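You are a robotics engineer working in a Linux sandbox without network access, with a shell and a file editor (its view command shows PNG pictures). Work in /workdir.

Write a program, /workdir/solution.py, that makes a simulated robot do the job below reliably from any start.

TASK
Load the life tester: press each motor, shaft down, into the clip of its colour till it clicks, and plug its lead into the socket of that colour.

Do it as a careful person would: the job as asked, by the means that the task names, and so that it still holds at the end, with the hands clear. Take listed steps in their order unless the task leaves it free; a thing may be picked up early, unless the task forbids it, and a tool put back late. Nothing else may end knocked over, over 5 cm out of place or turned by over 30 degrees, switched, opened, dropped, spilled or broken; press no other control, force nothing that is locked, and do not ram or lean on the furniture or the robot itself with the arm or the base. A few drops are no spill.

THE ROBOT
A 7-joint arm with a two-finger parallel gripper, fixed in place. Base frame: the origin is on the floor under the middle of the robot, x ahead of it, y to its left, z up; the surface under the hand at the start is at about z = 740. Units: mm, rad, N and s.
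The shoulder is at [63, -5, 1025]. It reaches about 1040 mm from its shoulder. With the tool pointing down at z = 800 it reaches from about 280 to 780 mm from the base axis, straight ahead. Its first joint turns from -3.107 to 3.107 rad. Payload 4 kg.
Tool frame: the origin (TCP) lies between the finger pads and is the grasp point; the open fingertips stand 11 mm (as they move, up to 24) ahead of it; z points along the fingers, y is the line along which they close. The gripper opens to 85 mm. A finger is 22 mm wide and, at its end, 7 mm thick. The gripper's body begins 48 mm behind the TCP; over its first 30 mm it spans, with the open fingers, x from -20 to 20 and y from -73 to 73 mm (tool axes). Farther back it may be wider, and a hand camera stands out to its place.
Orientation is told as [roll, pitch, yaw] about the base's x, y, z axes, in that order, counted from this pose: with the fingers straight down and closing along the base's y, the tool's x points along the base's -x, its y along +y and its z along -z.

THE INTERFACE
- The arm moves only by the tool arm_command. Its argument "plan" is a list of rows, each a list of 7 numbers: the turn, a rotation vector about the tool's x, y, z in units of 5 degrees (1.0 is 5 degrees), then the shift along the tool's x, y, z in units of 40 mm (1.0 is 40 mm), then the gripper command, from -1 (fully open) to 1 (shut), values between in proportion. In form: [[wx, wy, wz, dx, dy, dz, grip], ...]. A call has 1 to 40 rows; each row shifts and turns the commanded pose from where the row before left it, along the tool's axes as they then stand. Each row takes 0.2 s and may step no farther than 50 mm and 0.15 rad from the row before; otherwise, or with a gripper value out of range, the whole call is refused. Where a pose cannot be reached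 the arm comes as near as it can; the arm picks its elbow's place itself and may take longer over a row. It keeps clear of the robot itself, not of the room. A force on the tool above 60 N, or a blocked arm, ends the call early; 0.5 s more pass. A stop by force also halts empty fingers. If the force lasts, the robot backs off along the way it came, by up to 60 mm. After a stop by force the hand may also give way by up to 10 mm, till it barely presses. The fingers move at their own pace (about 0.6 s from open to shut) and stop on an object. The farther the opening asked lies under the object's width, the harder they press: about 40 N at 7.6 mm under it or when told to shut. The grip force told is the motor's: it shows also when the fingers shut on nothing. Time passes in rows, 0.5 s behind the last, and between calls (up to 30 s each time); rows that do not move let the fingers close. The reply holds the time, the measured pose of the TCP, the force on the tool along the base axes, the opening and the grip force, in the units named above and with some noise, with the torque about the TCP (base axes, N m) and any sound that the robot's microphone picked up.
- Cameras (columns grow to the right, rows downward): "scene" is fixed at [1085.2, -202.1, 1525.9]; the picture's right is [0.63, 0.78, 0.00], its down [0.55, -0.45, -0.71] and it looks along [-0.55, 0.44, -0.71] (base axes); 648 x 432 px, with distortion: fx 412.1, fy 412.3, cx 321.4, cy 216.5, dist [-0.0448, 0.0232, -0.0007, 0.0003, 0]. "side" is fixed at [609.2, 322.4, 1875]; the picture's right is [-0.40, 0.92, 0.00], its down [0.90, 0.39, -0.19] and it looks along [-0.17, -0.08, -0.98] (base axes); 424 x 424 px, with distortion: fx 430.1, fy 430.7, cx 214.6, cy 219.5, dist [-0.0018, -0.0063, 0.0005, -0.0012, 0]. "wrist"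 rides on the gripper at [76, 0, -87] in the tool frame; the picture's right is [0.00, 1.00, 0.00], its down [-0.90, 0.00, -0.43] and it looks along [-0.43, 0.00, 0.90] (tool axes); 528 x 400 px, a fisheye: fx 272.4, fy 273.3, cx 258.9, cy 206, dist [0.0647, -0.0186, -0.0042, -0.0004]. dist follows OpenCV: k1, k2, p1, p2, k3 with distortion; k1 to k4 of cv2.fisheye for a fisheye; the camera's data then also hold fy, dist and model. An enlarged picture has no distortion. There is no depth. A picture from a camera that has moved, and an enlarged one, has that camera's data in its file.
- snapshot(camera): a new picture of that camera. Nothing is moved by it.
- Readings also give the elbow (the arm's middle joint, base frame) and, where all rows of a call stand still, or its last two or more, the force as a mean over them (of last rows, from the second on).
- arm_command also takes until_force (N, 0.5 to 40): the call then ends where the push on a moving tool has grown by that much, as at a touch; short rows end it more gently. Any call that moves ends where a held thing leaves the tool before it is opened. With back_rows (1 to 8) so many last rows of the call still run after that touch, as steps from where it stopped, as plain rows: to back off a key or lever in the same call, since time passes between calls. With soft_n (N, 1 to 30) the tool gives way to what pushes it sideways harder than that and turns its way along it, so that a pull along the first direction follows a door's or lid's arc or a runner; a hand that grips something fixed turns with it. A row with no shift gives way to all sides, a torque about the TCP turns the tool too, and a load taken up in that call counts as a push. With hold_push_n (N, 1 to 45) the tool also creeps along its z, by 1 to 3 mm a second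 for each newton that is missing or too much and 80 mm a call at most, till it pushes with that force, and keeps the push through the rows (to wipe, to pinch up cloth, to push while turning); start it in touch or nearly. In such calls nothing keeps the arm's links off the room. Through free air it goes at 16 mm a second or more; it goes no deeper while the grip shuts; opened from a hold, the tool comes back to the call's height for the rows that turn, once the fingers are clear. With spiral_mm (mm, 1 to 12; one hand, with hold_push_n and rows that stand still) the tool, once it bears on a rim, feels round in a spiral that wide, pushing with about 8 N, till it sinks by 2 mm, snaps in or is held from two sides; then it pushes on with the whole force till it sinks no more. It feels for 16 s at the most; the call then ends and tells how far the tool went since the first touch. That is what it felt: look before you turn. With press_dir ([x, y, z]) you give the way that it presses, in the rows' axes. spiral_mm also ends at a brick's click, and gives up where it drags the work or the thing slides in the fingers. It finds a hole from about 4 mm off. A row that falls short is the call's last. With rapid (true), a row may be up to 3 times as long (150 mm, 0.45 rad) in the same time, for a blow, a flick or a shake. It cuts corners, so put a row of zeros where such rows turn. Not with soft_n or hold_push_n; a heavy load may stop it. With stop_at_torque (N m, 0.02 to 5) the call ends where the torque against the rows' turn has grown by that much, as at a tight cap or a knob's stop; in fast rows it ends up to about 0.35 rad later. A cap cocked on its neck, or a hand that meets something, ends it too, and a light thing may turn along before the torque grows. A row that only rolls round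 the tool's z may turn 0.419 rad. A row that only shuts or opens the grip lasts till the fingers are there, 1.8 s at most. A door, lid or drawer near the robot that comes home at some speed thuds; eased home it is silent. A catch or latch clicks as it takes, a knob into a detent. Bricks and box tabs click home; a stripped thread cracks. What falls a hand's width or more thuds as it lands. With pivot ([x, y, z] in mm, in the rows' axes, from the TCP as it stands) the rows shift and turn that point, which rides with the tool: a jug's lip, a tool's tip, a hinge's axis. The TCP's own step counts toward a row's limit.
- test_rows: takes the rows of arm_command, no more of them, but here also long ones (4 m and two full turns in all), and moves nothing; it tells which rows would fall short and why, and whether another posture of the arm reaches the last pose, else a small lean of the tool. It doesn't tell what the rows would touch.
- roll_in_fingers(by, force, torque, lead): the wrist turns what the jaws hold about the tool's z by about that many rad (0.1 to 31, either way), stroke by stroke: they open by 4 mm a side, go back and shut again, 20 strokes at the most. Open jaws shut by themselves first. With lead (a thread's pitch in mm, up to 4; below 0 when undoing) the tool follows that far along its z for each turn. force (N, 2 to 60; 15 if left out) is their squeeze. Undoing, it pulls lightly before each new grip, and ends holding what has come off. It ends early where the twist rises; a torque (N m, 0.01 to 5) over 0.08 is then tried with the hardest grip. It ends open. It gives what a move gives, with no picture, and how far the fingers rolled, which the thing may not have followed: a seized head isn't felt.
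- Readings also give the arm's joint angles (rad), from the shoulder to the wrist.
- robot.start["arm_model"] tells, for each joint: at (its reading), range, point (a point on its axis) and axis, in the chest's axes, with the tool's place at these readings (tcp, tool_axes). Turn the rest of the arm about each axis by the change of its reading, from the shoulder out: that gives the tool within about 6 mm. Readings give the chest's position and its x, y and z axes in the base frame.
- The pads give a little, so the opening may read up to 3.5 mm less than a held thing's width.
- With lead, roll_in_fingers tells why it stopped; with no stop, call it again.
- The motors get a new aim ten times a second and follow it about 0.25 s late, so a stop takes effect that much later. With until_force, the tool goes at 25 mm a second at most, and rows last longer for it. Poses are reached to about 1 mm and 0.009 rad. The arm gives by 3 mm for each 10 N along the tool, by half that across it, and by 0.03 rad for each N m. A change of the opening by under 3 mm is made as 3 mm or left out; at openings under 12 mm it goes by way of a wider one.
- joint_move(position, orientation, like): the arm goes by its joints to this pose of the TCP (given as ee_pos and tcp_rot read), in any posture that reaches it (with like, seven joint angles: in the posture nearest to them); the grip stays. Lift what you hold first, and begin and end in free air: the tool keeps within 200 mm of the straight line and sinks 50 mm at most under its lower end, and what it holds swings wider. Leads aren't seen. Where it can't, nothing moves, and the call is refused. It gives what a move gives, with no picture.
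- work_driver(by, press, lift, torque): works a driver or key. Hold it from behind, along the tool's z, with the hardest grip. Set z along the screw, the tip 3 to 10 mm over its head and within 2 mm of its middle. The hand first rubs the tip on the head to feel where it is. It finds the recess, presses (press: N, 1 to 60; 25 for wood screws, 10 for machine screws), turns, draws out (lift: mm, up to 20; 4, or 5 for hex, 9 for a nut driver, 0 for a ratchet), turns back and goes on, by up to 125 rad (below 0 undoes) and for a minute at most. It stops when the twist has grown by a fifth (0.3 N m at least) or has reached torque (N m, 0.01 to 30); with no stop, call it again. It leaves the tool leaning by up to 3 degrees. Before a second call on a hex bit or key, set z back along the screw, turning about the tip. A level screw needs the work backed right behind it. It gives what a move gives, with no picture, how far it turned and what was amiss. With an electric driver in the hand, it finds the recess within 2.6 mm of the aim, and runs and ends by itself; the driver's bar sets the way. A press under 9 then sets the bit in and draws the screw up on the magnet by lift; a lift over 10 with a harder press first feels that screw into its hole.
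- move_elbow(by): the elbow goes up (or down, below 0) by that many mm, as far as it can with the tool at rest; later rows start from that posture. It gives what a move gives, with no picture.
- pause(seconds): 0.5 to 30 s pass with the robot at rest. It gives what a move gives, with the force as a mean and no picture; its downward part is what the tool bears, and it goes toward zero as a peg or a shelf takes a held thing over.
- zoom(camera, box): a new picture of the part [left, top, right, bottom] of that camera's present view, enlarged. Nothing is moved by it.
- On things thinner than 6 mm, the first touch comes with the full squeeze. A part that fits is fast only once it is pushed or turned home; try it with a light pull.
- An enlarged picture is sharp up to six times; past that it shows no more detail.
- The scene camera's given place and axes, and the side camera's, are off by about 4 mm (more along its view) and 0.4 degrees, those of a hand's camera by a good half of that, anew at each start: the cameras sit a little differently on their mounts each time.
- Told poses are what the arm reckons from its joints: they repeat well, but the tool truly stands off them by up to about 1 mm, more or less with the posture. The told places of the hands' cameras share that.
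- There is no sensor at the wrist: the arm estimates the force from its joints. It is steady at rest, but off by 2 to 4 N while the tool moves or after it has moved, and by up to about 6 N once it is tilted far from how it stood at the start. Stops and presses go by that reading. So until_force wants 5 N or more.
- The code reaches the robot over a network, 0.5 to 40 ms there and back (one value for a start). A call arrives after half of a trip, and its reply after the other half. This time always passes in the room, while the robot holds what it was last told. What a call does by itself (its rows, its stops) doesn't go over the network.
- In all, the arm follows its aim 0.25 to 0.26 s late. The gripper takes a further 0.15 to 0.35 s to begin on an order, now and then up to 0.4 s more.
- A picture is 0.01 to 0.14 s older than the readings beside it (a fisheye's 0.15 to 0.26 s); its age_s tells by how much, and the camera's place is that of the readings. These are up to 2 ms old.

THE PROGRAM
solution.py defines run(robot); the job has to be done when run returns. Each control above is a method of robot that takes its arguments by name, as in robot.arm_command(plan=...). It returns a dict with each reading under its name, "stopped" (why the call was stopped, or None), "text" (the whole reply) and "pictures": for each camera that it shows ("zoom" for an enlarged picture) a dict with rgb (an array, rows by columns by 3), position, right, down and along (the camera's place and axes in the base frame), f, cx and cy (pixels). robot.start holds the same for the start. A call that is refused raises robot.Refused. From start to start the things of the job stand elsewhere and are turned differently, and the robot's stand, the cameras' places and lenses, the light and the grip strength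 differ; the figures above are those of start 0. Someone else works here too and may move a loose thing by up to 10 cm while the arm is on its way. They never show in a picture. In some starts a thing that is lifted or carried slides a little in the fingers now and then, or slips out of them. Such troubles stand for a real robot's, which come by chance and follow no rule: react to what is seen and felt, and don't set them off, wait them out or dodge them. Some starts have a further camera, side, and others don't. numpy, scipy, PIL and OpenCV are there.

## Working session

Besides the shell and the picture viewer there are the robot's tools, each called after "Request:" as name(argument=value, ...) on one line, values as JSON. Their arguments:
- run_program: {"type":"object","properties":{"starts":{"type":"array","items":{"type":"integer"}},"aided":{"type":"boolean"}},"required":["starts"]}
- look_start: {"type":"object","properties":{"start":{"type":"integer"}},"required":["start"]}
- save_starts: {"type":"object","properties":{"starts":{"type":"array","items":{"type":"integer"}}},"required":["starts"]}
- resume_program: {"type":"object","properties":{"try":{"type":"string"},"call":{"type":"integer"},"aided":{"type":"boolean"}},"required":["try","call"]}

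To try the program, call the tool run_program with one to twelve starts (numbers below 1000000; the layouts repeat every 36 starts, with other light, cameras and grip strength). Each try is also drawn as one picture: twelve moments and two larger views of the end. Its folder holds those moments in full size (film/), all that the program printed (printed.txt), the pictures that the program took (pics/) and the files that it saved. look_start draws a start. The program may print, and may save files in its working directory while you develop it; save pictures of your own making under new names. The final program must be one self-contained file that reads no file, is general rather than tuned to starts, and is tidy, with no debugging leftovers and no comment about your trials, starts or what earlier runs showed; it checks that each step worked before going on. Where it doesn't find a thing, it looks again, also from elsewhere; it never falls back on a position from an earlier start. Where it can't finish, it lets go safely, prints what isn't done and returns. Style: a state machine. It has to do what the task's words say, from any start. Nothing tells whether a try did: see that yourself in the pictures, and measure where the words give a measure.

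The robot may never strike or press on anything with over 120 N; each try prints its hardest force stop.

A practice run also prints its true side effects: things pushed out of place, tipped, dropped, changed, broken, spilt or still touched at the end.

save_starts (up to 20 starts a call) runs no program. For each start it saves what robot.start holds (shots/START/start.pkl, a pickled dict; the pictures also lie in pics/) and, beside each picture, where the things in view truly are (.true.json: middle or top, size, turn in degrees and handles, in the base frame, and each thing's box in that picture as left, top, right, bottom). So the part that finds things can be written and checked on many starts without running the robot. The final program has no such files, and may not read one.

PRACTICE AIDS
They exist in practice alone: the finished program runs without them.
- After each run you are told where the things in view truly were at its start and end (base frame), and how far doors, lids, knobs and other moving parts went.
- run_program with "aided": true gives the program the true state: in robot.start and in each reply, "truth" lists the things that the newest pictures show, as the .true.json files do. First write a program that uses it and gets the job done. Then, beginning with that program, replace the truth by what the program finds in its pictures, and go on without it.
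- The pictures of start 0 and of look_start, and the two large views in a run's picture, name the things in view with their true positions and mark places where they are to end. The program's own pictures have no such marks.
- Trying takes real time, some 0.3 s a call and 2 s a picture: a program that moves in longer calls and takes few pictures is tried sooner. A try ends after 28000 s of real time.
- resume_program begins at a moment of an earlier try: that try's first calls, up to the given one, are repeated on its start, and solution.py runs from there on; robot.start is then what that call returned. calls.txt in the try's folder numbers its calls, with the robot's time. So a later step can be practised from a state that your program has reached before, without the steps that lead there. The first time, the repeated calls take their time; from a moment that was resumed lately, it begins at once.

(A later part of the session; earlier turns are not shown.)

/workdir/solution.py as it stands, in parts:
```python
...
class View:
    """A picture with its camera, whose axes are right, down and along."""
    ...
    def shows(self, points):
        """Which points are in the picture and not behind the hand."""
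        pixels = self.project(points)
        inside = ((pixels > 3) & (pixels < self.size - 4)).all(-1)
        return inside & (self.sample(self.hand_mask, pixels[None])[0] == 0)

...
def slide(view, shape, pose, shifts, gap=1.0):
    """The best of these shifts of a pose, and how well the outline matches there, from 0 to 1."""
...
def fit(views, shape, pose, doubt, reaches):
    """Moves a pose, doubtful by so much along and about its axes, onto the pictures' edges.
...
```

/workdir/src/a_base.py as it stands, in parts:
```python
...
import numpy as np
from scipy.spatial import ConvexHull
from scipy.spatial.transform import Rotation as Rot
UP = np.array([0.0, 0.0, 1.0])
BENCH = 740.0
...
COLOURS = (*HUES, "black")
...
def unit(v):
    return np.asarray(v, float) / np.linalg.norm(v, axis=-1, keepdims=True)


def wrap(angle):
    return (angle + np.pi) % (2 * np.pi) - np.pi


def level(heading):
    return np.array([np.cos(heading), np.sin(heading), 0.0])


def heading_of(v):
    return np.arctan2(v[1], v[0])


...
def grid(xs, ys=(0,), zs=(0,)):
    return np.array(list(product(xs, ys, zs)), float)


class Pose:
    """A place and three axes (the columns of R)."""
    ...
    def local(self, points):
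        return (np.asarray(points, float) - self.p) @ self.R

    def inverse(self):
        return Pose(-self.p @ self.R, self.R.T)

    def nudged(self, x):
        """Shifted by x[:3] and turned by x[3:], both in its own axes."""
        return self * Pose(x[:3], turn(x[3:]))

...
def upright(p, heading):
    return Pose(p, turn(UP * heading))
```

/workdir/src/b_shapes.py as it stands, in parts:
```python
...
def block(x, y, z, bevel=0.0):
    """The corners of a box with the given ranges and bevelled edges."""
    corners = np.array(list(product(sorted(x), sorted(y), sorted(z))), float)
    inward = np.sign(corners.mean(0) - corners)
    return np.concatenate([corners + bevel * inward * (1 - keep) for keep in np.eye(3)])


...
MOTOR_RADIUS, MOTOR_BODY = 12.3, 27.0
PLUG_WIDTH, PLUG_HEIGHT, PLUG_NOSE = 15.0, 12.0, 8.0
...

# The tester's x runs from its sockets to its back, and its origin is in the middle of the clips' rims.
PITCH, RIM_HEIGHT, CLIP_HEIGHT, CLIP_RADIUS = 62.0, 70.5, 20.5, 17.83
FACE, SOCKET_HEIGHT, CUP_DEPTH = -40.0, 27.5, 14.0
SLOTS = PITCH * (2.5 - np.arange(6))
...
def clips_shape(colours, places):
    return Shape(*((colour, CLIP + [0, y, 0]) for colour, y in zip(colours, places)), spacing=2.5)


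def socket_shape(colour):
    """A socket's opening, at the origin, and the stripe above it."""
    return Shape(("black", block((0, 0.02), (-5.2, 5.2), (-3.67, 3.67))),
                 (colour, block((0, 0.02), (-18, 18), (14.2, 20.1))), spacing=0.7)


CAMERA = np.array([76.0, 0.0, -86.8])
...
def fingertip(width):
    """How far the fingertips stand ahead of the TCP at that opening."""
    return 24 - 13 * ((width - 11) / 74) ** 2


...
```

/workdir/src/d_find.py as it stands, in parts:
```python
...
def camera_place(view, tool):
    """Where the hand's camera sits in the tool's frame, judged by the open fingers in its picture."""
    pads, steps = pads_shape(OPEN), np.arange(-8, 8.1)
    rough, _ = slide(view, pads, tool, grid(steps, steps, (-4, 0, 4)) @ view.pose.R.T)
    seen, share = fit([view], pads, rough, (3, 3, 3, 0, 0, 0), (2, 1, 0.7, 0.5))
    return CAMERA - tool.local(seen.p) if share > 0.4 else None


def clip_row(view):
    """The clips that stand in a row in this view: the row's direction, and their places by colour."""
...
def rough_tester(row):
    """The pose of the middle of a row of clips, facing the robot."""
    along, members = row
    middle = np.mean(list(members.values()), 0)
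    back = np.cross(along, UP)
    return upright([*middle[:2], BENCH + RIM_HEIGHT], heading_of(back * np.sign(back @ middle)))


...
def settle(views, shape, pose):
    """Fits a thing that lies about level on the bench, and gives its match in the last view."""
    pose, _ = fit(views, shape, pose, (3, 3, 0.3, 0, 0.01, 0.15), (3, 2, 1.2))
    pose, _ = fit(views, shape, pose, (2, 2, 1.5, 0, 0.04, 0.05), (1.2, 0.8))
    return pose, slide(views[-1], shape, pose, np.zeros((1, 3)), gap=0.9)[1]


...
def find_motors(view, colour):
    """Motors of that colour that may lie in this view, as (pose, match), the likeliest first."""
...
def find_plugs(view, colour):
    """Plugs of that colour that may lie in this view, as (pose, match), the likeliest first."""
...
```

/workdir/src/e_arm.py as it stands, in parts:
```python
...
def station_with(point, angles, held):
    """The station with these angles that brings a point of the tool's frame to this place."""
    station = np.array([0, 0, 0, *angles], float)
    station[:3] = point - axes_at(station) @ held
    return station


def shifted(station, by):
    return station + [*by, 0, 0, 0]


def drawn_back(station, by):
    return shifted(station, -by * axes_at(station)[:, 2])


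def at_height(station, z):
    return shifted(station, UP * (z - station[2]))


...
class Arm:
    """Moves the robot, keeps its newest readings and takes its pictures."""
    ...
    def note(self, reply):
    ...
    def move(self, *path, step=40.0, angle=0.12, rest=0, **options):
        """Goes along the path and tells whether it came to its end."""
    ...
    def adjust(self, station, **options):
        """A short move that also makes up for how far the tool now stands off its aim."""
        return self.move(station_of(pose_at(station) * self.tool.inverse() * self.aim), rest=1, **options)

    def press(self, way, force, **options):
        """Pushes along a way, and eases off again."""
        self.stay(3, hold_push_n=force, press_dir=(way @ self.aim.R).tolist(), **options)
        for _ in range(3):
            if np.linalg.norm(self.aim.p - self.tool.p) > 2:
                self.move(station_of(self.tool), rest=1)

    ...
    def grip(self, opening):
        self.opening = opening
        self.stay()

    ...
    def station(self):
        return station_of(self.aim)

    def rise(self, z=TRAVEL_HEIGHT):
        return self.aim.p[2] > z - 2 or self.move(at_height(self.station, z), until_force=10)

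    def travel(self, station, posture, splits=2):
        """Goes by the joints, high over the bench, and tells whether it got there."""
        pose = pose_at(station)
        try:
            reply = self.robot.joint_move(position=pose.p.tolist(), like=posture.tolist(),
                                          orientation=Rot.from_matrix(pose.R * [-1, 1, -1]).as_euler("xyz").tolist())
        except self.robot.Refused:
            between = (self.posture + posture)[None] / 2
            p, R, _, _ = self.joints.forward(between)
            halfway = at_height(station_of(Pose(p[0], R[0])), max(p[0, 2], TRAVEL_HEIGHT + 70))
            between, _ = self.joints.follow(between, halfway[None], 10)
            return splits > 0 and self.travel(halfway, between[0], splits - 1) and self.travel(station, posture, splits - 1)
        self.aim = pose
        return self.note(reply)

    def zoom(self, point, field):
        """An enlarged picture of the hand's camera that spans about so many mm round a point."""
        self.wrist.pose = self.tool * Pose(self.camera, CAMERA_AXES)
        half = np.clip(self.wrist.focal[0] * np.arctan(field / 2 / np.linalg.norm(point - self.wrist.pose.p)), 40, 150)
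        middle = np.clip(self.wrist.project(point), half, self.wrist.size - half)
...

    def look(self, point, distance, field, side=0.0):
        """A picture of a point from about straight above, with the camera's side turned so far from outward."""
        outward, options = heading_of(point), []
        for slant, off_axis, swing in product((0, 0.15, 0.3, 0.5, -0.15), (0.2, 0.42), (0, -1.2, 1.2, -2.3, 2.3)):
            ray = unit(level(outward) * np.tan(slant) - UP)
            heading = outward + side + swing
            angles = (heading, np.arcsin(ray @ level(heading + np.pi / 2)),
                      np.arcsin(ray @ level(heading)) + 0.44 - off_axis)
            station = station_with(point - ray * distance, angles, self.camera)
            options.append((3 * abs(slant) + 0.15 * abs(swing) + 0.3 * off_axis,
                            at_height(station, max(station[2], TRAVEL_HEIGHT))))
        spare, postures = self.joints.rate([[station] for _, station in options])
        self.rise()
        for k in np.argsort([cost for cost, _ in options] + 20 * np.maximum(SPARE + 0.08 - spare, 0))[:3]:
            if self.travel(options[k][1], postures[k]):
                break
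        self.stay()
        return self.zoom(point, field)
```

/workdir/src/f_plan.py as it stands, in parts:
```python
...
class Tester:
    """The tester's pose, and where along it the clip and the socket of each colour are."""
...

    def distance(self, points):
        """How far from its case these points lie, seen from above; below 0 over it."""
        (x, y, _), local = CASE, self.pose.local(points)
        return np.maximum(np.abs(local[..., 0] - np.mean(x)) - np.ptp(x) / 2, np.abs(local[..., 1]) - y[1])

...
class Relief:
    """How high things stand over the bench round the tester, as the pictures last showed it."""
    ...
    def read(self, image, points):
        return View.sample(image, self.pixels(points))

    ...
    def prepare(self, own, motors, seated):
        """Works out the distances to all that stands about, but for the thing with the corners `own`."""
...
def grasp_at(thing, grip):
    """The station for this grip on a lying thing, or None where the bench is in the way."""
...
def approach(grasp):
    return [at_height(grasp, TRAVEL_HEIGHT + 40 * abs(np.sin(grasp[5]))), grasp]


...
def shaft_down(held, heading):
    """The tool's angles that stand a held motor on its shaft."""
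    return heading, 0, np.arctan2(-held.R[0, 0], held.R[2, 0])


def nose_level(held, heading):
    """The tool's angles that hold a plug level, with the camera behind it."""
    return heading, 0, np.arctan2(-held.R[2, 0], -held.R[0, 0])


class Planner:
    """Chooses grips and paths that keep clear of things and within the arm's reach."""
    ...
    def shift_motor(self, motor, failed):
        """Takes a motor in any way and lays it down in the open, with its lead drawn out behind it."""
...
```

View /workdir/tmp/a.png

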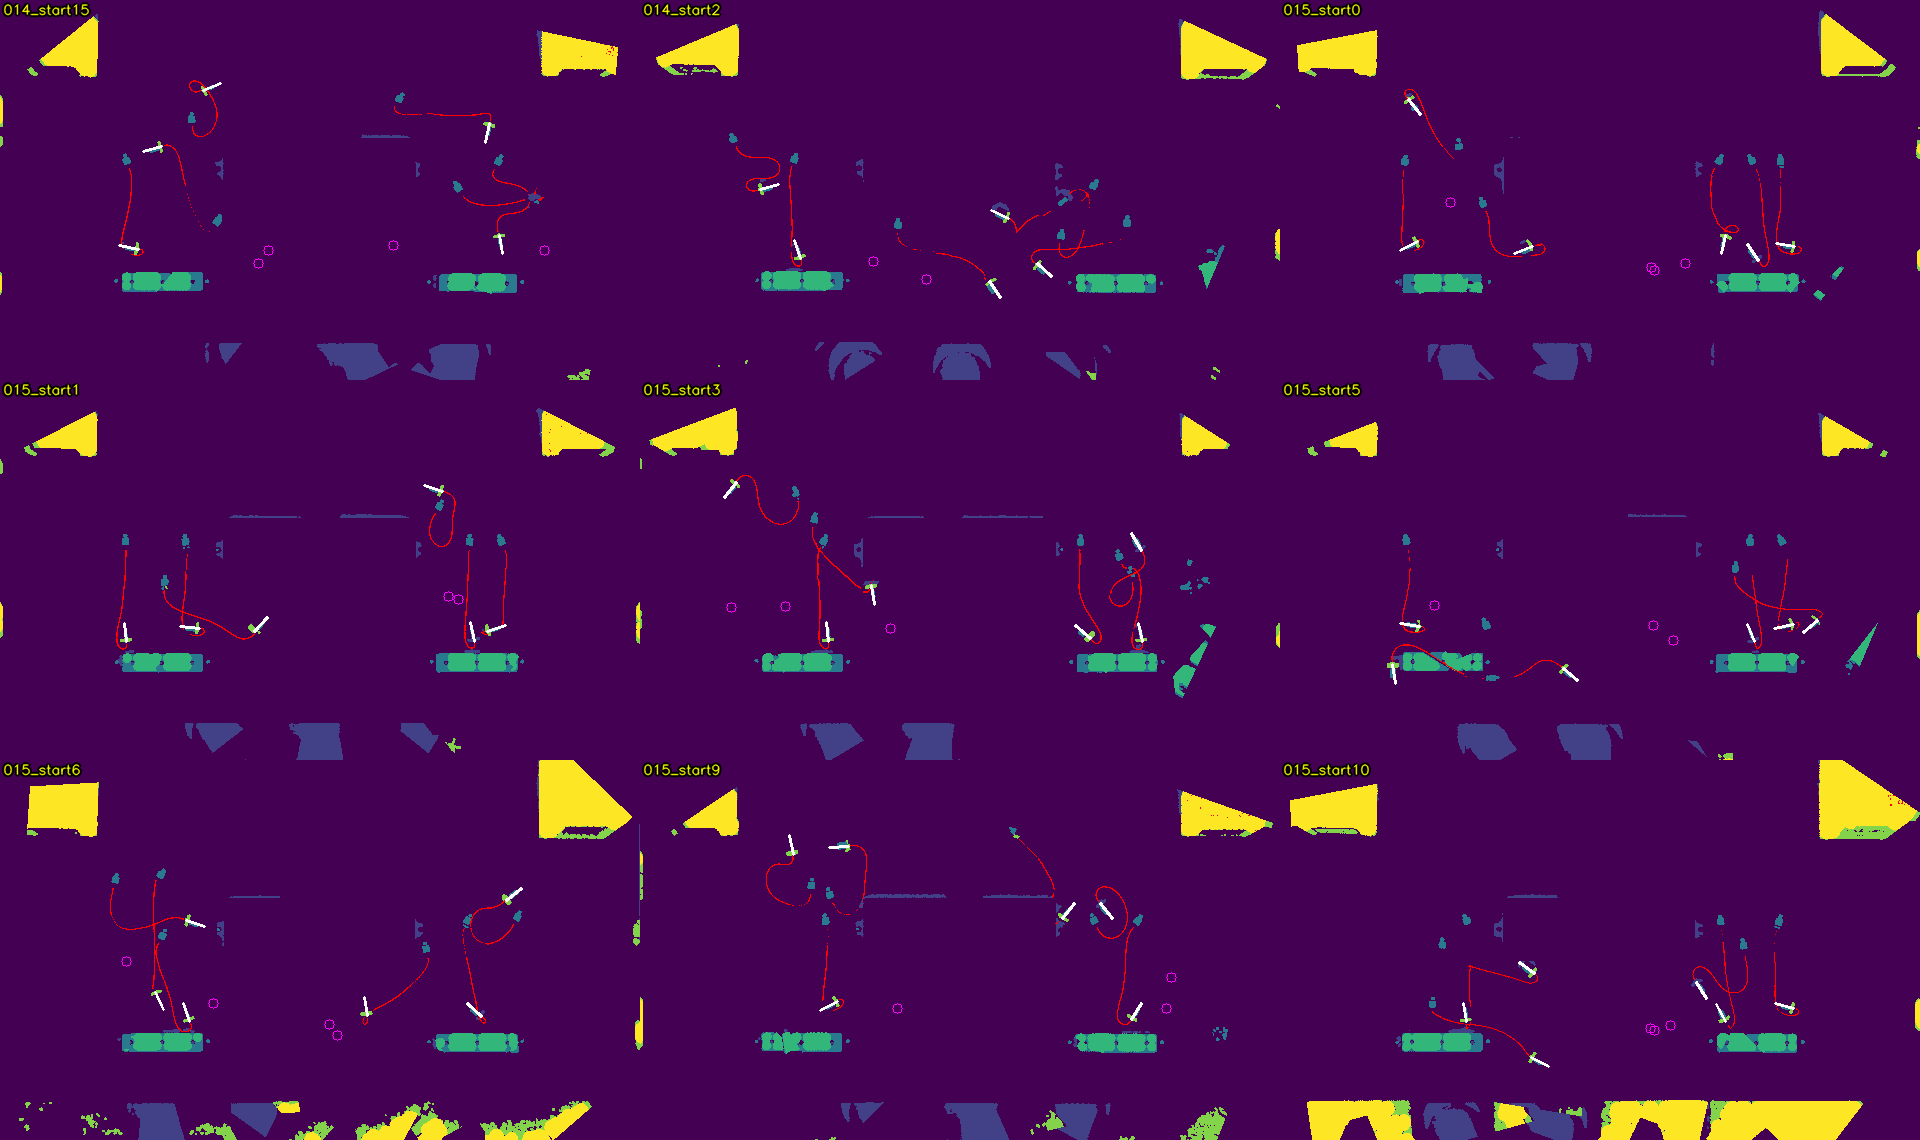

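```bash
cd /workdir && python - <<'E'
s=open('src/e_arm.py').read()
s=s.replace('''    def look(self, point, distance, field, side=0.0):
        """A picture of a point from about straight above, with the camera's side turned so far from outward."""
        outward, options = heading_of(point), []
        for slant, off_axis, swing in product((0, 0.15, 0.3, 0.5, -0.15), (0.2, 0.42), (0, -1.2, 1.2, -2.3, 2.3)):
            ray = unit(level(outward) * np.tan(slant) - UP)''','''    def look(self, point, distance, field, side=0.0, lean=(0, 0, 0)):
        """A picture of a point from above, leaning about so, with the camera's side turned so far from outward."""
        outward, options = heading_of(point), []
        for slant, off_axis, swing in product((0, 0.15, 0.3, 0.5, -0.15), (0.2, 0.42), (0, -1.2, 1.2, -2.3, 2.3)):
            ray = unit(level(outward) * np.tan(slant) + lean - UP)''')
s=s.replace('''        return self.note(reply)

    def zoom''','''        return self.note(reply)

    def go_over(self, station, posture):
        return self.rise() and self.travel(station, posture)

    def zoom''')
open('src/e_arm.py','w').write(s)
s=open('src/d_find.py').read()
s+='''

def refind(view, shape, pose):
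    """A lying thing close to where it was seen before, and its match."""
    steps = np.arange(-6, 6.1)
    pose, _ = slide(view, shape, pose, grid(steps, steps))
    return settle([view], shape, pose)


def in_fingers(view, shape, held):
    """The pose of a held thing in the tool's frame, which may have slid between the pads, and its match."""
    steps, contact = np.arange(-8, 8.1), Pose([0, 0, fingertip(view.width) - 4], np.eye(3))
    shifts, guesses = grid(steps, [0], steps) @ view.tool.R.T, []
    for pitch in (0, -0.12, 0.12, -0.25, 0.25, -0.45, 0.45):
        turned = view.tool * contact.nudged([0, 0, 0, 0, pitch, 0]) * contact.inverse() * held
        guesses.append(slide(view, shape, turned, shifts, gap=0.6))
    expected = slide(view, shape, view.tool * held, shifts[np.linalg.norm(shifts, axis=1) < 1.5], gap=0.6)
    best = max(guesses, key=lambda guess: guess[1])
    slid = best[1] > expected[1] + 0.1
    dbg('in_fingers', round(expected[1], 2), round(best[1], 2), (view.tool * held).local(best[0].p))  #dbg
    doubt = (2, 0.3, 2, 0, 0.1, 0.01) if slid else (0.7, 0.3, 0.7, 0, 0.01, 0.005)
    pose, _ = fit([view], shape, best[0] if slid else view.tool * held, doubt, (1.5, 1, 0.6))
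    return view.tool.inverse() * pose, max(best[1], expected[1])
'''
open('src/d_find.py','w').write(s)
s=open('src/b_shapes.py').read()
s=s.replace('''# The tester's x runs''','''def motor_bulk(pose, margin=0.0):
    return pose(block((-margin, MOTOR_BODY + margin), *[(-MOTOR_RADIUS - margin, MOTOR_RADIUS + margin)] * 2))


def plug_bulk(pose, margin=0.0):
    return pose(block((-21 - margin, PLUG_NOSE + margin), *[(-PLUG_WIDTH / 2 - margin, PLUG_WIDTH / 2 + margin)] * 2))


# The tester's x runs''')
open('src/b_shapes.py','w').write(s)
s=open('src/f_plan.py').read()
s=s.replace('''    def distance(self, points):''','''    def seated(self, colour):
        """The pose of a motor that is home in its clip."""
        return self.clip(colour).nudged([0, 0, MOTOR_BODY - CUP_DEPTH, 0, np.pi / 2, 0])

    def distance(self, points):''')
open('src/f_plan.py','w').write(s)
E
cat > src/g_job.py <<'E'

# ---------------------------------------------------------------- the job

Sighting = namedtuple("Sighting", "pose match view")
SURVEY = [(-170, -340), (-170, 0), (-170, 340), (70, 340), (70, -340), (190, 0), (220, 300), (220, -300)]
PLUG_PLACES = [(-140, 0), (-90, 130), (-90, -130), (40, 0), (40, 150), (40, -150), (160, 0)]
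MOST_SETBACKS = 7


class Job:
    """A state machine: each state is a method that gives the next one."""

    def __init__(self, robot):
        self.start, self.arm = robot.start, Arm(robot)
        self.tester = self.relief = self.planner = None
        self.sightings = {colour: [] for colour in COLOURS}
        self.seated, self.plugged = set(), set()
        self.setbacks, self.failed = Counter(), {colour: Counter() for colour in COLOURS}
        self.colour = self.thing = self.plan = self.held = None
        self.inspections = 0

    # -------- helpers

    @property
    def shape(self):
        return (plug_shape if self.colour in self.seated else motor_shape)(self.colour)

    def look(self, point, distance, field, **how):
        """Takes a picture, and notes the things and the loose motors in it."""
        view = self.arm.look(point, distance, field, **how)
        self.relief.note(view)
        for colour in set(COLOURS) - self.seated:
            kept = [old for old in self.sightings[colour] if not view.shows(motor_bulk(old.pose, 10)).all()]
            new = [Sighting(pose, match, view) for pose, match in find_motors(view, colour)
                   if match > 0.27 and self.tester.distance(pose([13, 0, 0])) > 5]
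            self.sightings[colour] = sorted(kept + new, key=lambda sighting: -sighting.match)
        return view

    def make_room(self, own):
        motors = [motor_bulk(seen[0].pose) for colour, seen in self.sightings.items()
                  if seen and colour != self.colour and colour not in self.seated]
        self.relief.prepare(own, motors, [motor_bulk(self.tester.seated(colour)) for colour in self.seated])

    def holding(self):
        return abs(self.arm.width - self.plan.grip.width) < 5

    def let_go(self):
        """Opens the fingers and draws them back."""
        self.arm.grip(self.plan.grip.opening)
        self.arm.move(drawn_back(self.arm.station, 35), step=20)

    def setback(self, why):
        """Counts a failed step against the present colour."""
        dbg('SETBACK', self.colour, why, self.arm.width)  #dbg
        self.setbacks[self.colour] += 1
        return self.choose

    # -------- states: the tester

    def find_tester(self):
        arm, pictures = self.arm, self.start["pictures"]
        place = camera_place(View(pictures["wrist"], arm.tool(CAMERA)), arm.tool)
        arm.camera = CAMERA if place is None else place
        rows = [clip_row(View(picture)) for picture in pictures.values()]
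        places = [rough_tester(row).p for row in sorted(filter(None, rows), key=lambda row: -len(row[1]))]
        places += [600 * level(bearing) + UP * (BENCH + RIM_HEIGHT) for bearing in (0, 0.5, -0.5, 1, -1)]
        while places and self.tester is None:
            view = arm.look(places.pop(0), 380, 480, side=1.4)
            row = clip_row(view)
            if row and len(row[1]) < len(COLOURS):
                view = arm.look(rough_tester(row).p, 450, 640, side=1.0)
                row = clip_row(view)
            if row and len(row[1]) == len(COLOURS):
                self.tester = self.measure_tester(view, row)
        if self.tester is None:
            return None
        self.relief = Relief(self.tester)
        self.planner = Planner(arm.joints, self.tester, self.relief)
        return self.survey

    def measure_tester(self, view, row):
        """Fits the clips in two opposite views, so that the camera's errors cancel, and reads the sockets' stripes."""
        pose, steps = rough_tester(row), np.arange(-8, 8.1)
        order = sorted(COLOURS, key=lambda colour: -pose.local(row[1][colour])[1])
        views, clips = [view, self.arm.look(pose.p, 380, 480, side=-1.4)], clips_shape(order, SLOTS)
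        fits = [fit([v], clips, slide(v, clips, pose, grid(steps, steps))[0], (3, 3, 1, 0, 0, 0.02), (3, 2, 1, 0.7))
                for v in views]
        dbg('tester', [(p.p, round(p.heading, 4), round(s, 2)) for p, s in fits])  #dbg
        good = [pose for pose, share in fits if share > 0.6]
        if not good:
            return None
        pose = upright([*np.mean([p.p[:2] for p in good], 0), BENCH + RIM_HEIGHT], heading_of(sum(p.R[:, 0] for p in good)))
        face = pose.nudged([FACE, 0, SOCKET_HEIGHT - RIM_HEIGHT, 0, 0, 0])
        view = self.arm.look(face.p, 420, 440, lean=0.6 * pose.R[:, 0])
        matches = [[slide(view, socket_shape(colour), face, grid([0], [y], steps / 2) @ pose.R.T)[1] for y in SLOTS]
                   for colour in order]
        dbg('sockets', np.array(matches).argmax(1), np.array(matches).max(1))  #dbg
        sockets = SLOTS[linear_sum_assignment(matches, maximize=True)[1]]
        return Tester(pose, dict(zip(order, SLOTS)), dict(zip(order, sockets)))

    def survey(self):
        for x, y in SURVEY[:5]:
            self.look(self.tester.pose([x, y, 10 - RIM_HEIGHT]), 420, 450)
        return self.choose

    def choose(self):
        """Motors before plugs: first the motors that lie before the sockets, first the plugs that others would hinder."""
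        def in_the_way(colour):
            seen = self.sightings[colour]
            return np.linalg.norm(self.tester.pose.local(seen[0].pose.p)[:2] - [-130, 0]) if seen else 1000

        def outward(colour):
            return -abs(wrap(heading_of(self.tester.socket(colour).p) - self.tester.pose.heading))

        hopeful = [colour for colour in COLOURS if colour not in self.plugged and self.setbacks[colour] < MOST_SETBACKS]
        loose = [colour for colour in hopeful if colour not in self.seated]
        if not hopeful:
            return self.inspect
        rank = in_the_way if loose else outward
        self.colour = min(loose or hopeful, key=lambda colour: (self.setbacks[colour] // 2, rank(colour)))
        return self.find_motor if loose else self.find_plug

    # -------- states: motors

    def find_motor(self):
        colour = self.colour
        for _ in range(4):
            if not self.sightings[colour]:
                break
            hint = self.sightings[colour].pop(0).pose([12, 0, 0])
            view = self.look(hint, 290, 210, side=0.9 * (self.setbacks[colour] % 3 - 1) * bool(self.setbacks[colour]))
            best = next((seen for seen in self.sightings[colour] if seen.view is view), None)
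            dbg('motor', colour, hint, best and (best.pose.p, round(best.match, 2)))  #dbg
            if best and best.match > 0.35 and np.linalg.norm(best.pose([12, 0, 0]) - hint) < 45:
                self.thing = best
                return self.plan_motor
            if not best:
                self.look(hint, 420, 400)
        return self.search_motor

    def search_motor(self):
        self.sightings[self.colour] = []
        side = (0, 1.2, -1.2)[self.setbacks[self.colour] % 3]
        places = [self.tester.pose([x, y, 10 - RIM_HEIGHT]) for x, y in SURVEY]
        for place in sorted(places, key=lambda p: np.linalg.norm(p - self.arm.tool.p)):
            self.look(place, 420, 450, side=side)
            if any(seen.match > 0.36 for seen in self.sightings[self.colour]):
                break
        return self.setback("not found")

    def plan_motor(self):
        motor, failed = self.thing.pose, self.failed[self.colour]
        self.make_room(motor_bulk(motor, 1.5))
        direct = self.thing.match > 0.5 and not failed["direct"]
        self.plan = self.planner.seat_motor(self.colour, motor, failed) if direct else None
        if self.plan:
            return self.carry_motor if self.pick() else self.missed
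        self.plan = self.planner.shift_motor(motor, failed)
        if not self.plan:
            return self.setback("no way to take it")
        return self.shift if self.pick() else self.missed

    def pick(self):
        """Goes over the thing, finds it once more, grips it and tells whether it is held."""
        arm, plan, was = self.arm, self.plan, self.thing.pose
        dbg('plan', self.colour, len(plan.path), round(float(plan.cost), 1), np.array(plan.grip[1:]), 'turn', round(float(plan.path[-1][3] - plan.path[0][3]), 1), 'lean', round(float(wrap(plan.path[-1][3] - self.tester.pose.heading - np.pi)), 2))  #dbg
        self.held = None
        if not arm.go_over(plan.path[0], plan.posture):
            return False
        arm.opening = plan.grip.opening
        if not arm.move(shifted(plan.path[1], UP * 42), rest=2):
            return False
        seen, match = refind(arm.zoom(was([plan.grip.along, 0, 0]), 85), self.shape, was)
        grasp = grasp_at(seen, plan.grip)
        dbg('hover', was.local(seen.p), round(seen.p[2], 1), 'pitch', round(seen.R[2, 0], 2), round(match, 2))  #dbg
        if grasp is None or match < 0.55 * self.thing.match:
            return False
        arm.adjust(shifted(grasp, UP * 28))
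        arm.adjust(grasp, until_force=8)
        dbg('down', arm.tool.p - grasp[:3], arm.force)  #dbg
        if arm.tool.p[2] > grasp[2] + 2.5:
            return False
        held = arm.tool.inverse() * seen
        arm.grip(0)
        dbg('width', arm.width)  #dbg
        straight = abs(np.sin(plan.grip.skew)) < 0.1
        if not -1.2 < arm.width - plan.grip.width < (1.2 if straight else 13):
            return False
        if straight:
            across = np.array([0, np.sign(held.R[1, np.abs(held.R[1]).argmax()]), 0])
            squared = Rot.align_vectors([across], [held.R[:, np.abs(held.R[1]).argmax()]])[0].as_matrix()
            held = Pose(held.p * [1, 0, 1], squared @ held.R)
        self.held = held
        return True

    def missed(self):
        """The grip didn't take: lets go, and makes the next try a different one."""
        self.failed[self.colour].update([self.plan.grip[2:]] + ["direct"] * (self.arm.opening == 0))
        self.arm.grip(self.plan.grip.opening)
        return self.setback("missed")

    def dropped(self):
        """A carry was cut short: sets down what is still held, and notes where to look for it."""
        arm = self.arm
        if arm.width > 5:
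            arm.move(at_height(arm.station, BENCH + 20), until_force=6)
        self.let_go()
        below = upright([*arm.tool(self.held.p)[:2], BENCH + MOTOR_RADIUS], 0)
        self.sightings[self.colour] = [Sighting(below, 0, None)]
        return self.setback("dropped")

    def shift(self):
        arm, path = self.arm, self.plan.path
        if not (arm.move(*path[2:4], until_force=10) and arm.move(path[4], step=30, angle=0.1, rest=4)
                and arm.move(*path[5:7], step=20)):
            return self.dropped
        arm.move(path[7], until_force=6)
        self.sightings[self.colour] = [Sighting(arm.tool * self.held, 0, None)]
        self.let_go()
        self.failed[self.colour].clear()
        self.setbacks[self.colour] += 0.5
        return self.find_motor if self.setbacks[self.colour] < MOST_SETBACKS else self.choose

    def carry_motor(self):
        arm, path = self.arm, self.plan.path
        if (arm.move(path[2], until_force=10) and arm.move(path[3], step=30, angle=0.1, rest=4)
                and arm.move(path[4], step=20) and arm.move(path[5], until_force=10, rest=2)):
            return self.seat_motor
        return self.dropped

    def seat_motor(self):
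        arm, clip = self.arm, self.tester.clip(self.colour)
        for _ in range(3):
            view = arm.zoom(clip.p + UP * 20, 100)
            was = self.held  #dbg
            self.held, match = in_fingers(view, self.shape, self.held)
            if match < 0.25 or not self.holding():
                break
            seen, share = fit([view], clips_shape([self.colour], [0]), clip, (1, 1, 0.7, 0, 0, 0), (3, 2, 1, 0.7))
            dbg('seat', was.local(self.held.p), round(float((was.R.T @ self.held.R)[2, 0]), 3), 'clip', clip.local(seen.p), round(share, 2))  #dbg
            angles = shaft_down(self.held, arm.station[3])
            over, mouth = (station_with(seen.p + UP * z, angles, self.held.p) for z in (48, MOTOR_BODY + 3))
            arm.adjust(over)
            arm.adjust(mouth, until_force=6)
            arm.clicked = False
            arm.press(-UP, 38, spiral_mm=4)
            depth = MOTOR_BODY - seen.local(arm.tool(self.held.p))[2]
            dbg('pressed', round(depth, 1), arm.clicked, seen.local(arm.tool(self.held([27, 0, 0]))), round(arm.station[5] - angles[2], 3))  #dbg
            if arm.clicked or depth > 3.5:
                self.let_go()
                dbg('released', arm.clicked)  #dbg
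                return self.motor_home if arm.clicked else self.press_motor
            arm.move(over, until_force=15, rest=2)
        arm.move(self.plan.path[4], until_force=10)
        return self.dropped

    def press_motor(self):
        """Presses on the cap with both fingertips, one on each side of the lead."""
        arm, cap = self.arm, self.tester.seated(self.colour)
        homes = [station_with(cap.p, (self.tester.pose.heading + swing, 0, tilt), [0, 0, fingertip(13)])
                 for tilt in (0, 0.2) for swing in (0, -0.6, 0.6)]
        plan = self.planner.best([(0.2 * k, None, approach(home)) for k, home in enumerate(homes)])
        if plan and arm.go_over(plan.path[0], plan.posture):
            arm.opening = 13
            arm.move(shifted(plan.path[1], UP * 40))
            arm.move(shifted(plan.path[1], UP * 12), until_force=8)
            arm.press(-UP, 45)
            short = arm.tool.p[2] - plan.path[1][2]
            dbg('top press', round(short, 1), arm.clicked)  #dbg
            arm.move(shifted(plan.path[1], UP * 60), step=20)
            if arm.clicked or abs(short) < 2:
                return self.motor_home
        return self.setback("not home")

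    def motor_home(self):
        self.seated.add(self.colour)
        self.failed[self.colour].clear()
        self.setbacks[self.colour] = 0
        return self.choose

    # -------- states: plugs

    def find_plug(self):
        clip, side = self.tester.clip(self.colour), (0, 1.2, -1.2)[int(self.setbacks[self.colour]) % 3]
        for x, y in PLUG_PLACES:
            hint = clip([x, y, 6 - RIM_HEIGHT])
            for _ in range(2):
                view = self.look(hint, 290, 220, side=side)
                pose, match = next(iter(find_plugs(view, self.colour)), (None, 0))
                dbg('plug', self.colour, pose and (clip.local(pose.p), round(wrap(pose.heading - clip.heading - np.pi), 2), round(pose.R[2, 2], 2)), round(match, 2))  #dbg
                if match < 0.3:
                    break
                if match > 0.42 and np.linalg.norm(pose.p - hint) < 75:
                    self.thing = Sighting(pose, match, view)
                    return self.plan_plug
                hint = pose.p
        return self.setback("plug not found")

    def plan_plug(self):
        plug, failed = self.thing.pose, self.failed[self.colour]
        self.make_room(plug_bulk(plug, 3))
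        direct = abs(plug.R[2, 2]) > 0.7 and not failed["direct"]
        self.plan = self.planner.insert_plug(self.colour, plug, failed) if direct else None
        if self.plan:
            return self.carry_plug if self.pick() else self.missed
        self.plan = self.planner.shift_plug(self.colour, plug, failed)
        if not self.plan:
            return self.setback("no way to take the plug")
        return self.shift_plug if self.pick() else self.missed

    def shift_plug(self):
        arm, path = self.arm, self.plan.path
        if not (arm.move(path[2], until_force=8) and arm.move(path[3], step=15) and arm.move(path[4], until_force=8)):
            return self.dropped
        self.let_go()
        self.failed[self.colour].clear()
        self.setbacks[self.colour] += 0.5
        return self.find_plug if self.setbacks[self.colour] < MOST_SETBACKS else self.choose

    def carry_plug(self):
        arm, path = self.arm, self.plan.path
        if arm.move(path[2], until_force=8) and arm.move(path[3], step=15) and arm.move(path[4], until_force=8, rest=2):
            return self.insert_plug
        return self.dropped

    def insert_plug(self):
        arm, socket = self.arm, self.tester.socket(self.colour)
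        for attempt in range(3):
            view = arm.zoom(socket([-12, 0, 3]), 85)
            was = self.held  #dbg
            self.held, match = in_fingers(view, self.shape, self.held)
            if not self.holding():
                break
            seen, share = fit([view], socket_shape(self.colour), socket, (1, 1.5, 0.2, 0, 0, 0.003), (3, 2, 1, 0.7))
            dbg('insert', was.local(self.held.p), round(float((was.R.T @ self.held.R)[2, 0]), 3), 'socket', socket.local(seen.p), round(share, 2))  #dbg
            angles = nose_level(self.held, socket.heading + np.pi)
            before, mouth = (station_with(seen([x, 0, 0]), angles, self.held.p) for x in (-18, -PLUG_NOSE - 3))
            arm.adjust(mouth, until_force=6)
            arm.clicked = False
            arm.press(socket.R[:, 0], 38, spiral_mm=4 + 2 * attempt)
            dbg('pushed', arm.clicked, seen.local(arm.tool(self.held.p)))  #dbg
            if arm.clicked:
                self.let_go()
                self.plugged.add(self.colour)
                return self.choose
            arm.move(before, step=10, rest=2)
        arm.move(self.plan.path[3], until_force=10)
        return self.dropped

    # -------- states: the end

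    def inspect(self):
        self.arm.rise()
        return None


def run(robot):
    job = Job(robot)
    state = job.find_tester
    while state:
        dbg('>', state.__name__)  #dbg
        state = state()
    for colour in COLOURS:
        if colour not in job.seated:
            print(f"Not done: the {colour} motor is not in its clip.")
        if colour not in job.plugged:
            print(f"Not done: the {colour} lead is not plugged in.")
E
sed -i 's/^from scipy.spatial import ConvexHull/from scipy.optimize import linear_sum_assignment\nfrom scipy.spatial import ConvexHull/' src/a_base.py
cat > src/z_log.py <<'E'


import pickle as _pk, traceback as _tb
_LOG=[]; _TXT=[]
np.set_printoptions(precision=1,suppress=True,linewidth=250,legacy='1.25')
def dbg(*a): _TXT.append(f'[{len(_LOG)-1}] '+' '.join(str(x) for x in a))
class _Spy:
    def __init__(s,r): s.r=r; s.start=r.start; s.Refused=r.Refused; _LOG.append(('start',{},_strip(r.start)))
    def __getattr__(s,name):
        def call(**kw):
            try: out=getattr(s.r,name)(**kw)
            except s.r.Refused as e:
                _LOG.append((name,kw,'REFUSED '+str(e))); dbg('REFUSED',name,str(e)[:150]); raise
            _LOG.append((name,kw,_strip(out)))
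            ex=[l for l in out.get('text','').split('\n') if l.startswith(('heard','stopped')) or 'out of reach' in l]
            if ex: dbg('  !',' | '.join(ex).replace('; the commanded pose is now the measured one',' (=)')[:200])
            return out
        return call
def _strip(r):
    r=dict(r)
    if 'pictures' in r: r['pictures']={k:dict(p,rgb=cv2.imencode('.png',np.asarray(p['rgb'],np.uint8))[1]) for k,p in r['pictures'].items()}
    return r
_run=run
def run(robot):
    s=_Spy(robot)
    try: _run(s)
    except Exception: dbg(_tb.format_exc()); print('CRASH',_tb.format_exc()[-300:])
    finally:
        _pk.dump(_LOG,open('log.pkl','wb')); open('log.txt','w').write('\n'.join(_TXT)+'\n')
        print('calls',len(_LOG),'setbacks',[t.split('SETBACK ')[1] for t in _TXT if 'SETBACK' in t][:12])
E
echo 'def dbg(*a): pass' >> dev.py
cat > build.sh <<'E'
#!/bin/bash
# build.sh dev|final
cd /workdir
if [ "$1" = final ]; then cat src/[a-y]_*.py | grep -v '#dbg$' > solution.py; else cat src/[a-z]_*.py > solution.py; fi
python -m py_compile solution.py && wc -l solution.py
E
chmod +x build.sh; ./build.sh dev
```

```text
1423 solution.py
```

Request:
run_program(starts=[0,1], aided=true)

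```text
start 0: the program ran to its end; ended at 324 s after 129 calls; force stops 0; side effects: none; picture: runs/016_start0/film.png
truly, at the start (base frame, mm): motor lead middle [442.0, 634.0, 749.0]; red test motor middle [443.0, 686.0, 752.0], turned -8.0 degrees; red-banded plug middle [451.0, 565.0, 746.0], turned -43.0 degrees; motor lead middle [726.0, 103.0, 751.0]; yellow test motor middle [683.0, 53.0, 752.0], turned -59.0 degrees; yellow-banded plug middle [796.0, 176.0, 746.0], turned -73.0 degrees; motor lead middle [386.0, 353.0, 745.0]; green test motor middle [394.0, 330.0, 752.0], turned 67.0 degrees; green-banded plug middle [402.0, 451.0, 746.0], turned -23.0 degrees; motor lead middle [801.0, 3.0, 745.0]; blue test motor middle [770.0, -36.0, 752.0], turned 35.0 degrees; blue-banded plug middle [882.0, 89.0, 746.0], turned -46.0 degrees; motor lead middle [272.0, 536.0, 744.0]; orange test motor middle [238.0, 496.0, 752.0], turned 71.0 degrees; orange-banded plug middle [351.0, 619.0, 746.0], turned -51.0 degrees; motor lead middle [773.0, 28.0, 743.0]
truly, at the end (base frame, mm): motor lead middle [442.0, 634.0, 749.0]; red test motor middle [443.0, 686.0, 752.0], turned -8.0 degrees; red-banded plug middle [451.0, 565.0, 746.0], turned -43.0 degrees; motor lead middle [509.0, 380.0, 817.0]; yellow test motor middle [536.0, 384.0, 810.0], turned -36.0 degrees; yellow-banded plug middle [463.0, 322.0, 751.0], turned 49.0 degrees; motor lead middle [560.0, 286.0, 796.0]; green test motor middle [579.0, 341.0, 810.0], turned 129.0 degrees; green-banded plug middle [478.0, 232.0, 747.0], turned 133.0 degrees; motor lead middle [801.0, 3.0, 745.0]; blue test motor middle [770.0, -36.0, 752.0], turned 35.0 degrees; blue-banded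 plug middle [882.0, 89.0, 746.0], turned -46.0 degrees; motor lead middle [272.0, 536.0, 744.0]; orange test motor middle [238.0, 496.0, 752.0], turned 71.0 degrees; orange-banded plug middle [351.0, 619.0, 746.0], turned -51.0 degrees; motor lead middle [679.0, 204.0, 806.0]
CRASH     ~~~~^^^
  File "solution.py", line 1388, in run
    state = state()
  File "solution.py", line 1169, in search_motor
    side = (0, 1.2, -1.2)[self.setbacks[self.colour] % 3]
           ~~~~~~~~~~~~~~^^^^^^^^^^^^^^^^^^^^^^^^^^^^^^^^
TypeError: tuple indices must be integers or slices, not float

calls 130 setbacks ['black not home 13.3']

start 1: the program ran to its end; ended at 2056 s after 932 calls; force stops 0; side effects: none; picture: runs/016_start1/film.png
truly, at the start (base frame, mm): motor lead middle [480.0, 229.0, 747.0]; red test motor middle [472.0, 119.0, 752.0], turned -130.0 degrees; red-banded plug middle [554.0, 310.0, 746.0], turned -94.0 degrees; motor lead middle [673.0, -249.0, 748.0]; yellow test motor middle [743.0, -227.0, 752.0], turned -20.0 degrees; yellow-banded plug middle [707.0, -240.0, 746.0], turned -119.0 degrees; motor lead middle [518.0, 264.0, 744.0]; green test motor middle [465.0, 261.0, 752.0], turned -6.0 degrees; green-banded plug middle [636.0, 268.0, 746.0], turned -84.0 degrees; motor lead middle [519.0, -362.0, 743.0]; blue test motor middle [463.0, -353.0, 752.0], turned 18.0 degrees; blue-banded plug middle [637.0, -364.0, 746.0], turned -67.0 degrees; motor lead middle [513.0, 395.0, 746.0]; orange test motor middle [455.0, 390.0, 752.0], turned 97.0 degrees; orange-banded plug middle [637.0, 388.0, 746.0], turned -87.0 degrees; motor lead middle [513.0, -297.0, 749.0]
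truly, at the end (base frame, mm): motor lead middle [546.0, 126.0, 791.0]; red test motor middle [600.0, 155.0, 810.0], turned 110.0 degrees; red-banded plug middle [553.0, 155.0, 768.0], turned -90.0 degrees; motor lead middle [551.0, 81.0, 788.0]; yellow test motor middle [600.0, 93.0, 810.0], turned 109.0 degrees; yellow-banded plug middle [460.0, 101.0, 750.0], turned 175.0 degrees; motor lead middle [563.0, 40.0, 795.0]; green test motor middle [600.0, 31.0, 810.0], turned 109.0 degrees; green-banded plug middle [553.0, 31.0, 768.0], turned -90.0 degrees; motor lead middle [556.0, 36.0, 794.0]; blue test motor middle [600.0, -31.0, 810.0], turned -108.0 degrees; blue-banded plug middle [526.0, 75.0, 746.0], turned -15.0 degrees; motor lead middle [562.0, -78.0, 795.0]; orange test motor middle [600.0, -93.0, 810.0], turned -108.0 degrees; orange-banded plug middle [469.0, -110.0, 749.0], turned -145.0 degrees; motor lead middle [557.0, -176.0, 782.0]
Not done: the orange lead is not plugged in.
Not done: the yellow lead is not plugged in.
Not done: the blue lead is not plugged in.
Not done: the black lead is not plugged in.
calls 933 setbacks ['yellow missed 26.8', 'orange dropped 24.0', 'green dropped 26.8', 'blue no way to take the plug 26.8', 'blue no way to take the plug 26.8', 'yellow missed 24.0', 'blue missed 18.0', 'blue no way to take the plug 18.0', 'blue missed 18.0', 'blue missed 18.0', 'blue missed 18.0']
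```

```bash
cd /workdir; cut -c1-190 runs/016_start0/log.txt | grep -v '] > ' | head -70
```

```text
[6] tester [(array([600.8, 319.6, 810.5]), 0.7866, 1.0), (array([599.7, 319.7, 810.3]), 0.7853, 1.0)]
[9] sockets [0 1 2 3 4 5] [0.5 0.6 0.5 0.6 0.6 0.5]
[27] motor green [397.3 327.1 752.3] (array([410.3, 321.9, 752.4]), 0.72)
[27] plan green 7 0.7 [38.  10.   8.8  0.   0.   0.7] turn 0.1 lean -1.05
[30] hover [-0.5 -1.4 -0.1] 752.4 pitch -0.01 0.7
[32] down [-0.1  0.6  0.5] [-0.5 -1.   3.5]
[33] width 24.7
[38] in_fingers 0.35 0.48 [ 2.4 -0.  -7.4]
[38] seat [-0.1 -0.2  0.2] 0.011 clip [-0.5 -2.3  0.9] 0.98
[41]   ! stopped in row 3: it sank and bears again, or is held from two sides (=)
[41] pressed 15.0 False [  0.9  -2.  -14.9] -0.097
[42]   ! heard: snap
[43] released True
[47] motor yellow [687.   58.5 752. ] (array([698.5,  63.5, 752.3]), 0.61)
[47] plan yellow 8 0.5 [38 25  6  0  0  0] turn 1.3 lean 1.01
[50] hover [-1.3  0.2  1. ] 753.3 pitch 0.02 0.64
[52] down [-0.1 -0.3 -0.2] [-1.7  0.3  1.7]
[53] width 24.3
[57]   ! stopped in row 1: the force on the tool changed by as much as was asked; the commanded pose now lies on the row's line, as far along as the tool got
[63] motor yellow [603.   81.7 753.5] (array([604.6,  94.9, 752.6]), 0.62)
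[63] plan yellow 7 0.0 [38.  10.   8.8  0.   0.   0.7] turn 0.0 lean 1.05
[66] hover [-0.1  0.2 -0.4] 752.2 pitch -0.01 0.69
[68] down [ 0.3 -0.1  0.1] [-2.4 -0.1  0.8]
[69] width 25.1
[74] in_fingers 0.4 0.47 [ 3.1 -0.  -8.1]
[74] seat [0.4 0.1 0.3] 0.004 clip [ 0.4 -1.5  1. ] 1.0
[77]   ! stopped in row 3: it sank and bears again, or is held from two sides (=)
[77] pressed 15.3 False [  1.6   1.1 -15.2] -0.1
[78]   ! heard: snap
[79] released True
[83] motor black [711.5  -6.1 752.2] (array([709.6, -17.9, 752.6]), 0.62)
[83] plan black 8 0.6 [38 25  6  0  0  0] turn 0.4 lean -2.12
[86] hover [-0.2 -1.1 -0.3] 752.3 pitch 0.03 0.49
[88] down [-0.6  0.4  0.1] [0.2 0.6 1.7]
[89] width 24.3
[99] motor black [491.6 167.5 752.9] (array([484. , 154.8, 752.4]), 0.65)
[99] plan black 7 0.5 [38.  10.   8.8  0.   0.   0.9] turn 1.1 lean -1.05
[102] hover [-1.8 -2.  -1.5] 750.9 pitch -0.02 0.63
[104] down [-0.5 -0.6 -0.3] [4.6 0.4 2.4]
[105] width 24.7
[110] in_fingers 0.48 0.48 [ 0.8 -0.  -0.6]
[110] seat [-0.  -0.2  1. ] 0.012 clip [-1.2 -1.9  0. ] 0.96
[113]   ! stopped in row 3: it sank and bears again, or is held from two sides (=)
[113] pressed 14.3 False [  1.4  -3.9 -14. ] -0.147
[115] released False
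[121] top press 7.2 False
[122] SETBACK black not home 13.3
[126] motor black [481.2 166.5 752.6] None
[129] Traceback (most recent call last):
  File "solution.py", line 1419, in run
    try: _run(s)
         ~~~~^^^
  File "solution.py", line 1388, in run
    state = state()
  File "solution.py", line 1169, in search_motor
    side = (0, 1.2, -1.2)[self.setbacks[self.colour] % 3]
           ~~~~~~~~~~~~~~^^^^^^^^^^^^^^^^^^^^^^^^^^^^^^^^
TypeError: tuple indices must be integers or slices, not float
```

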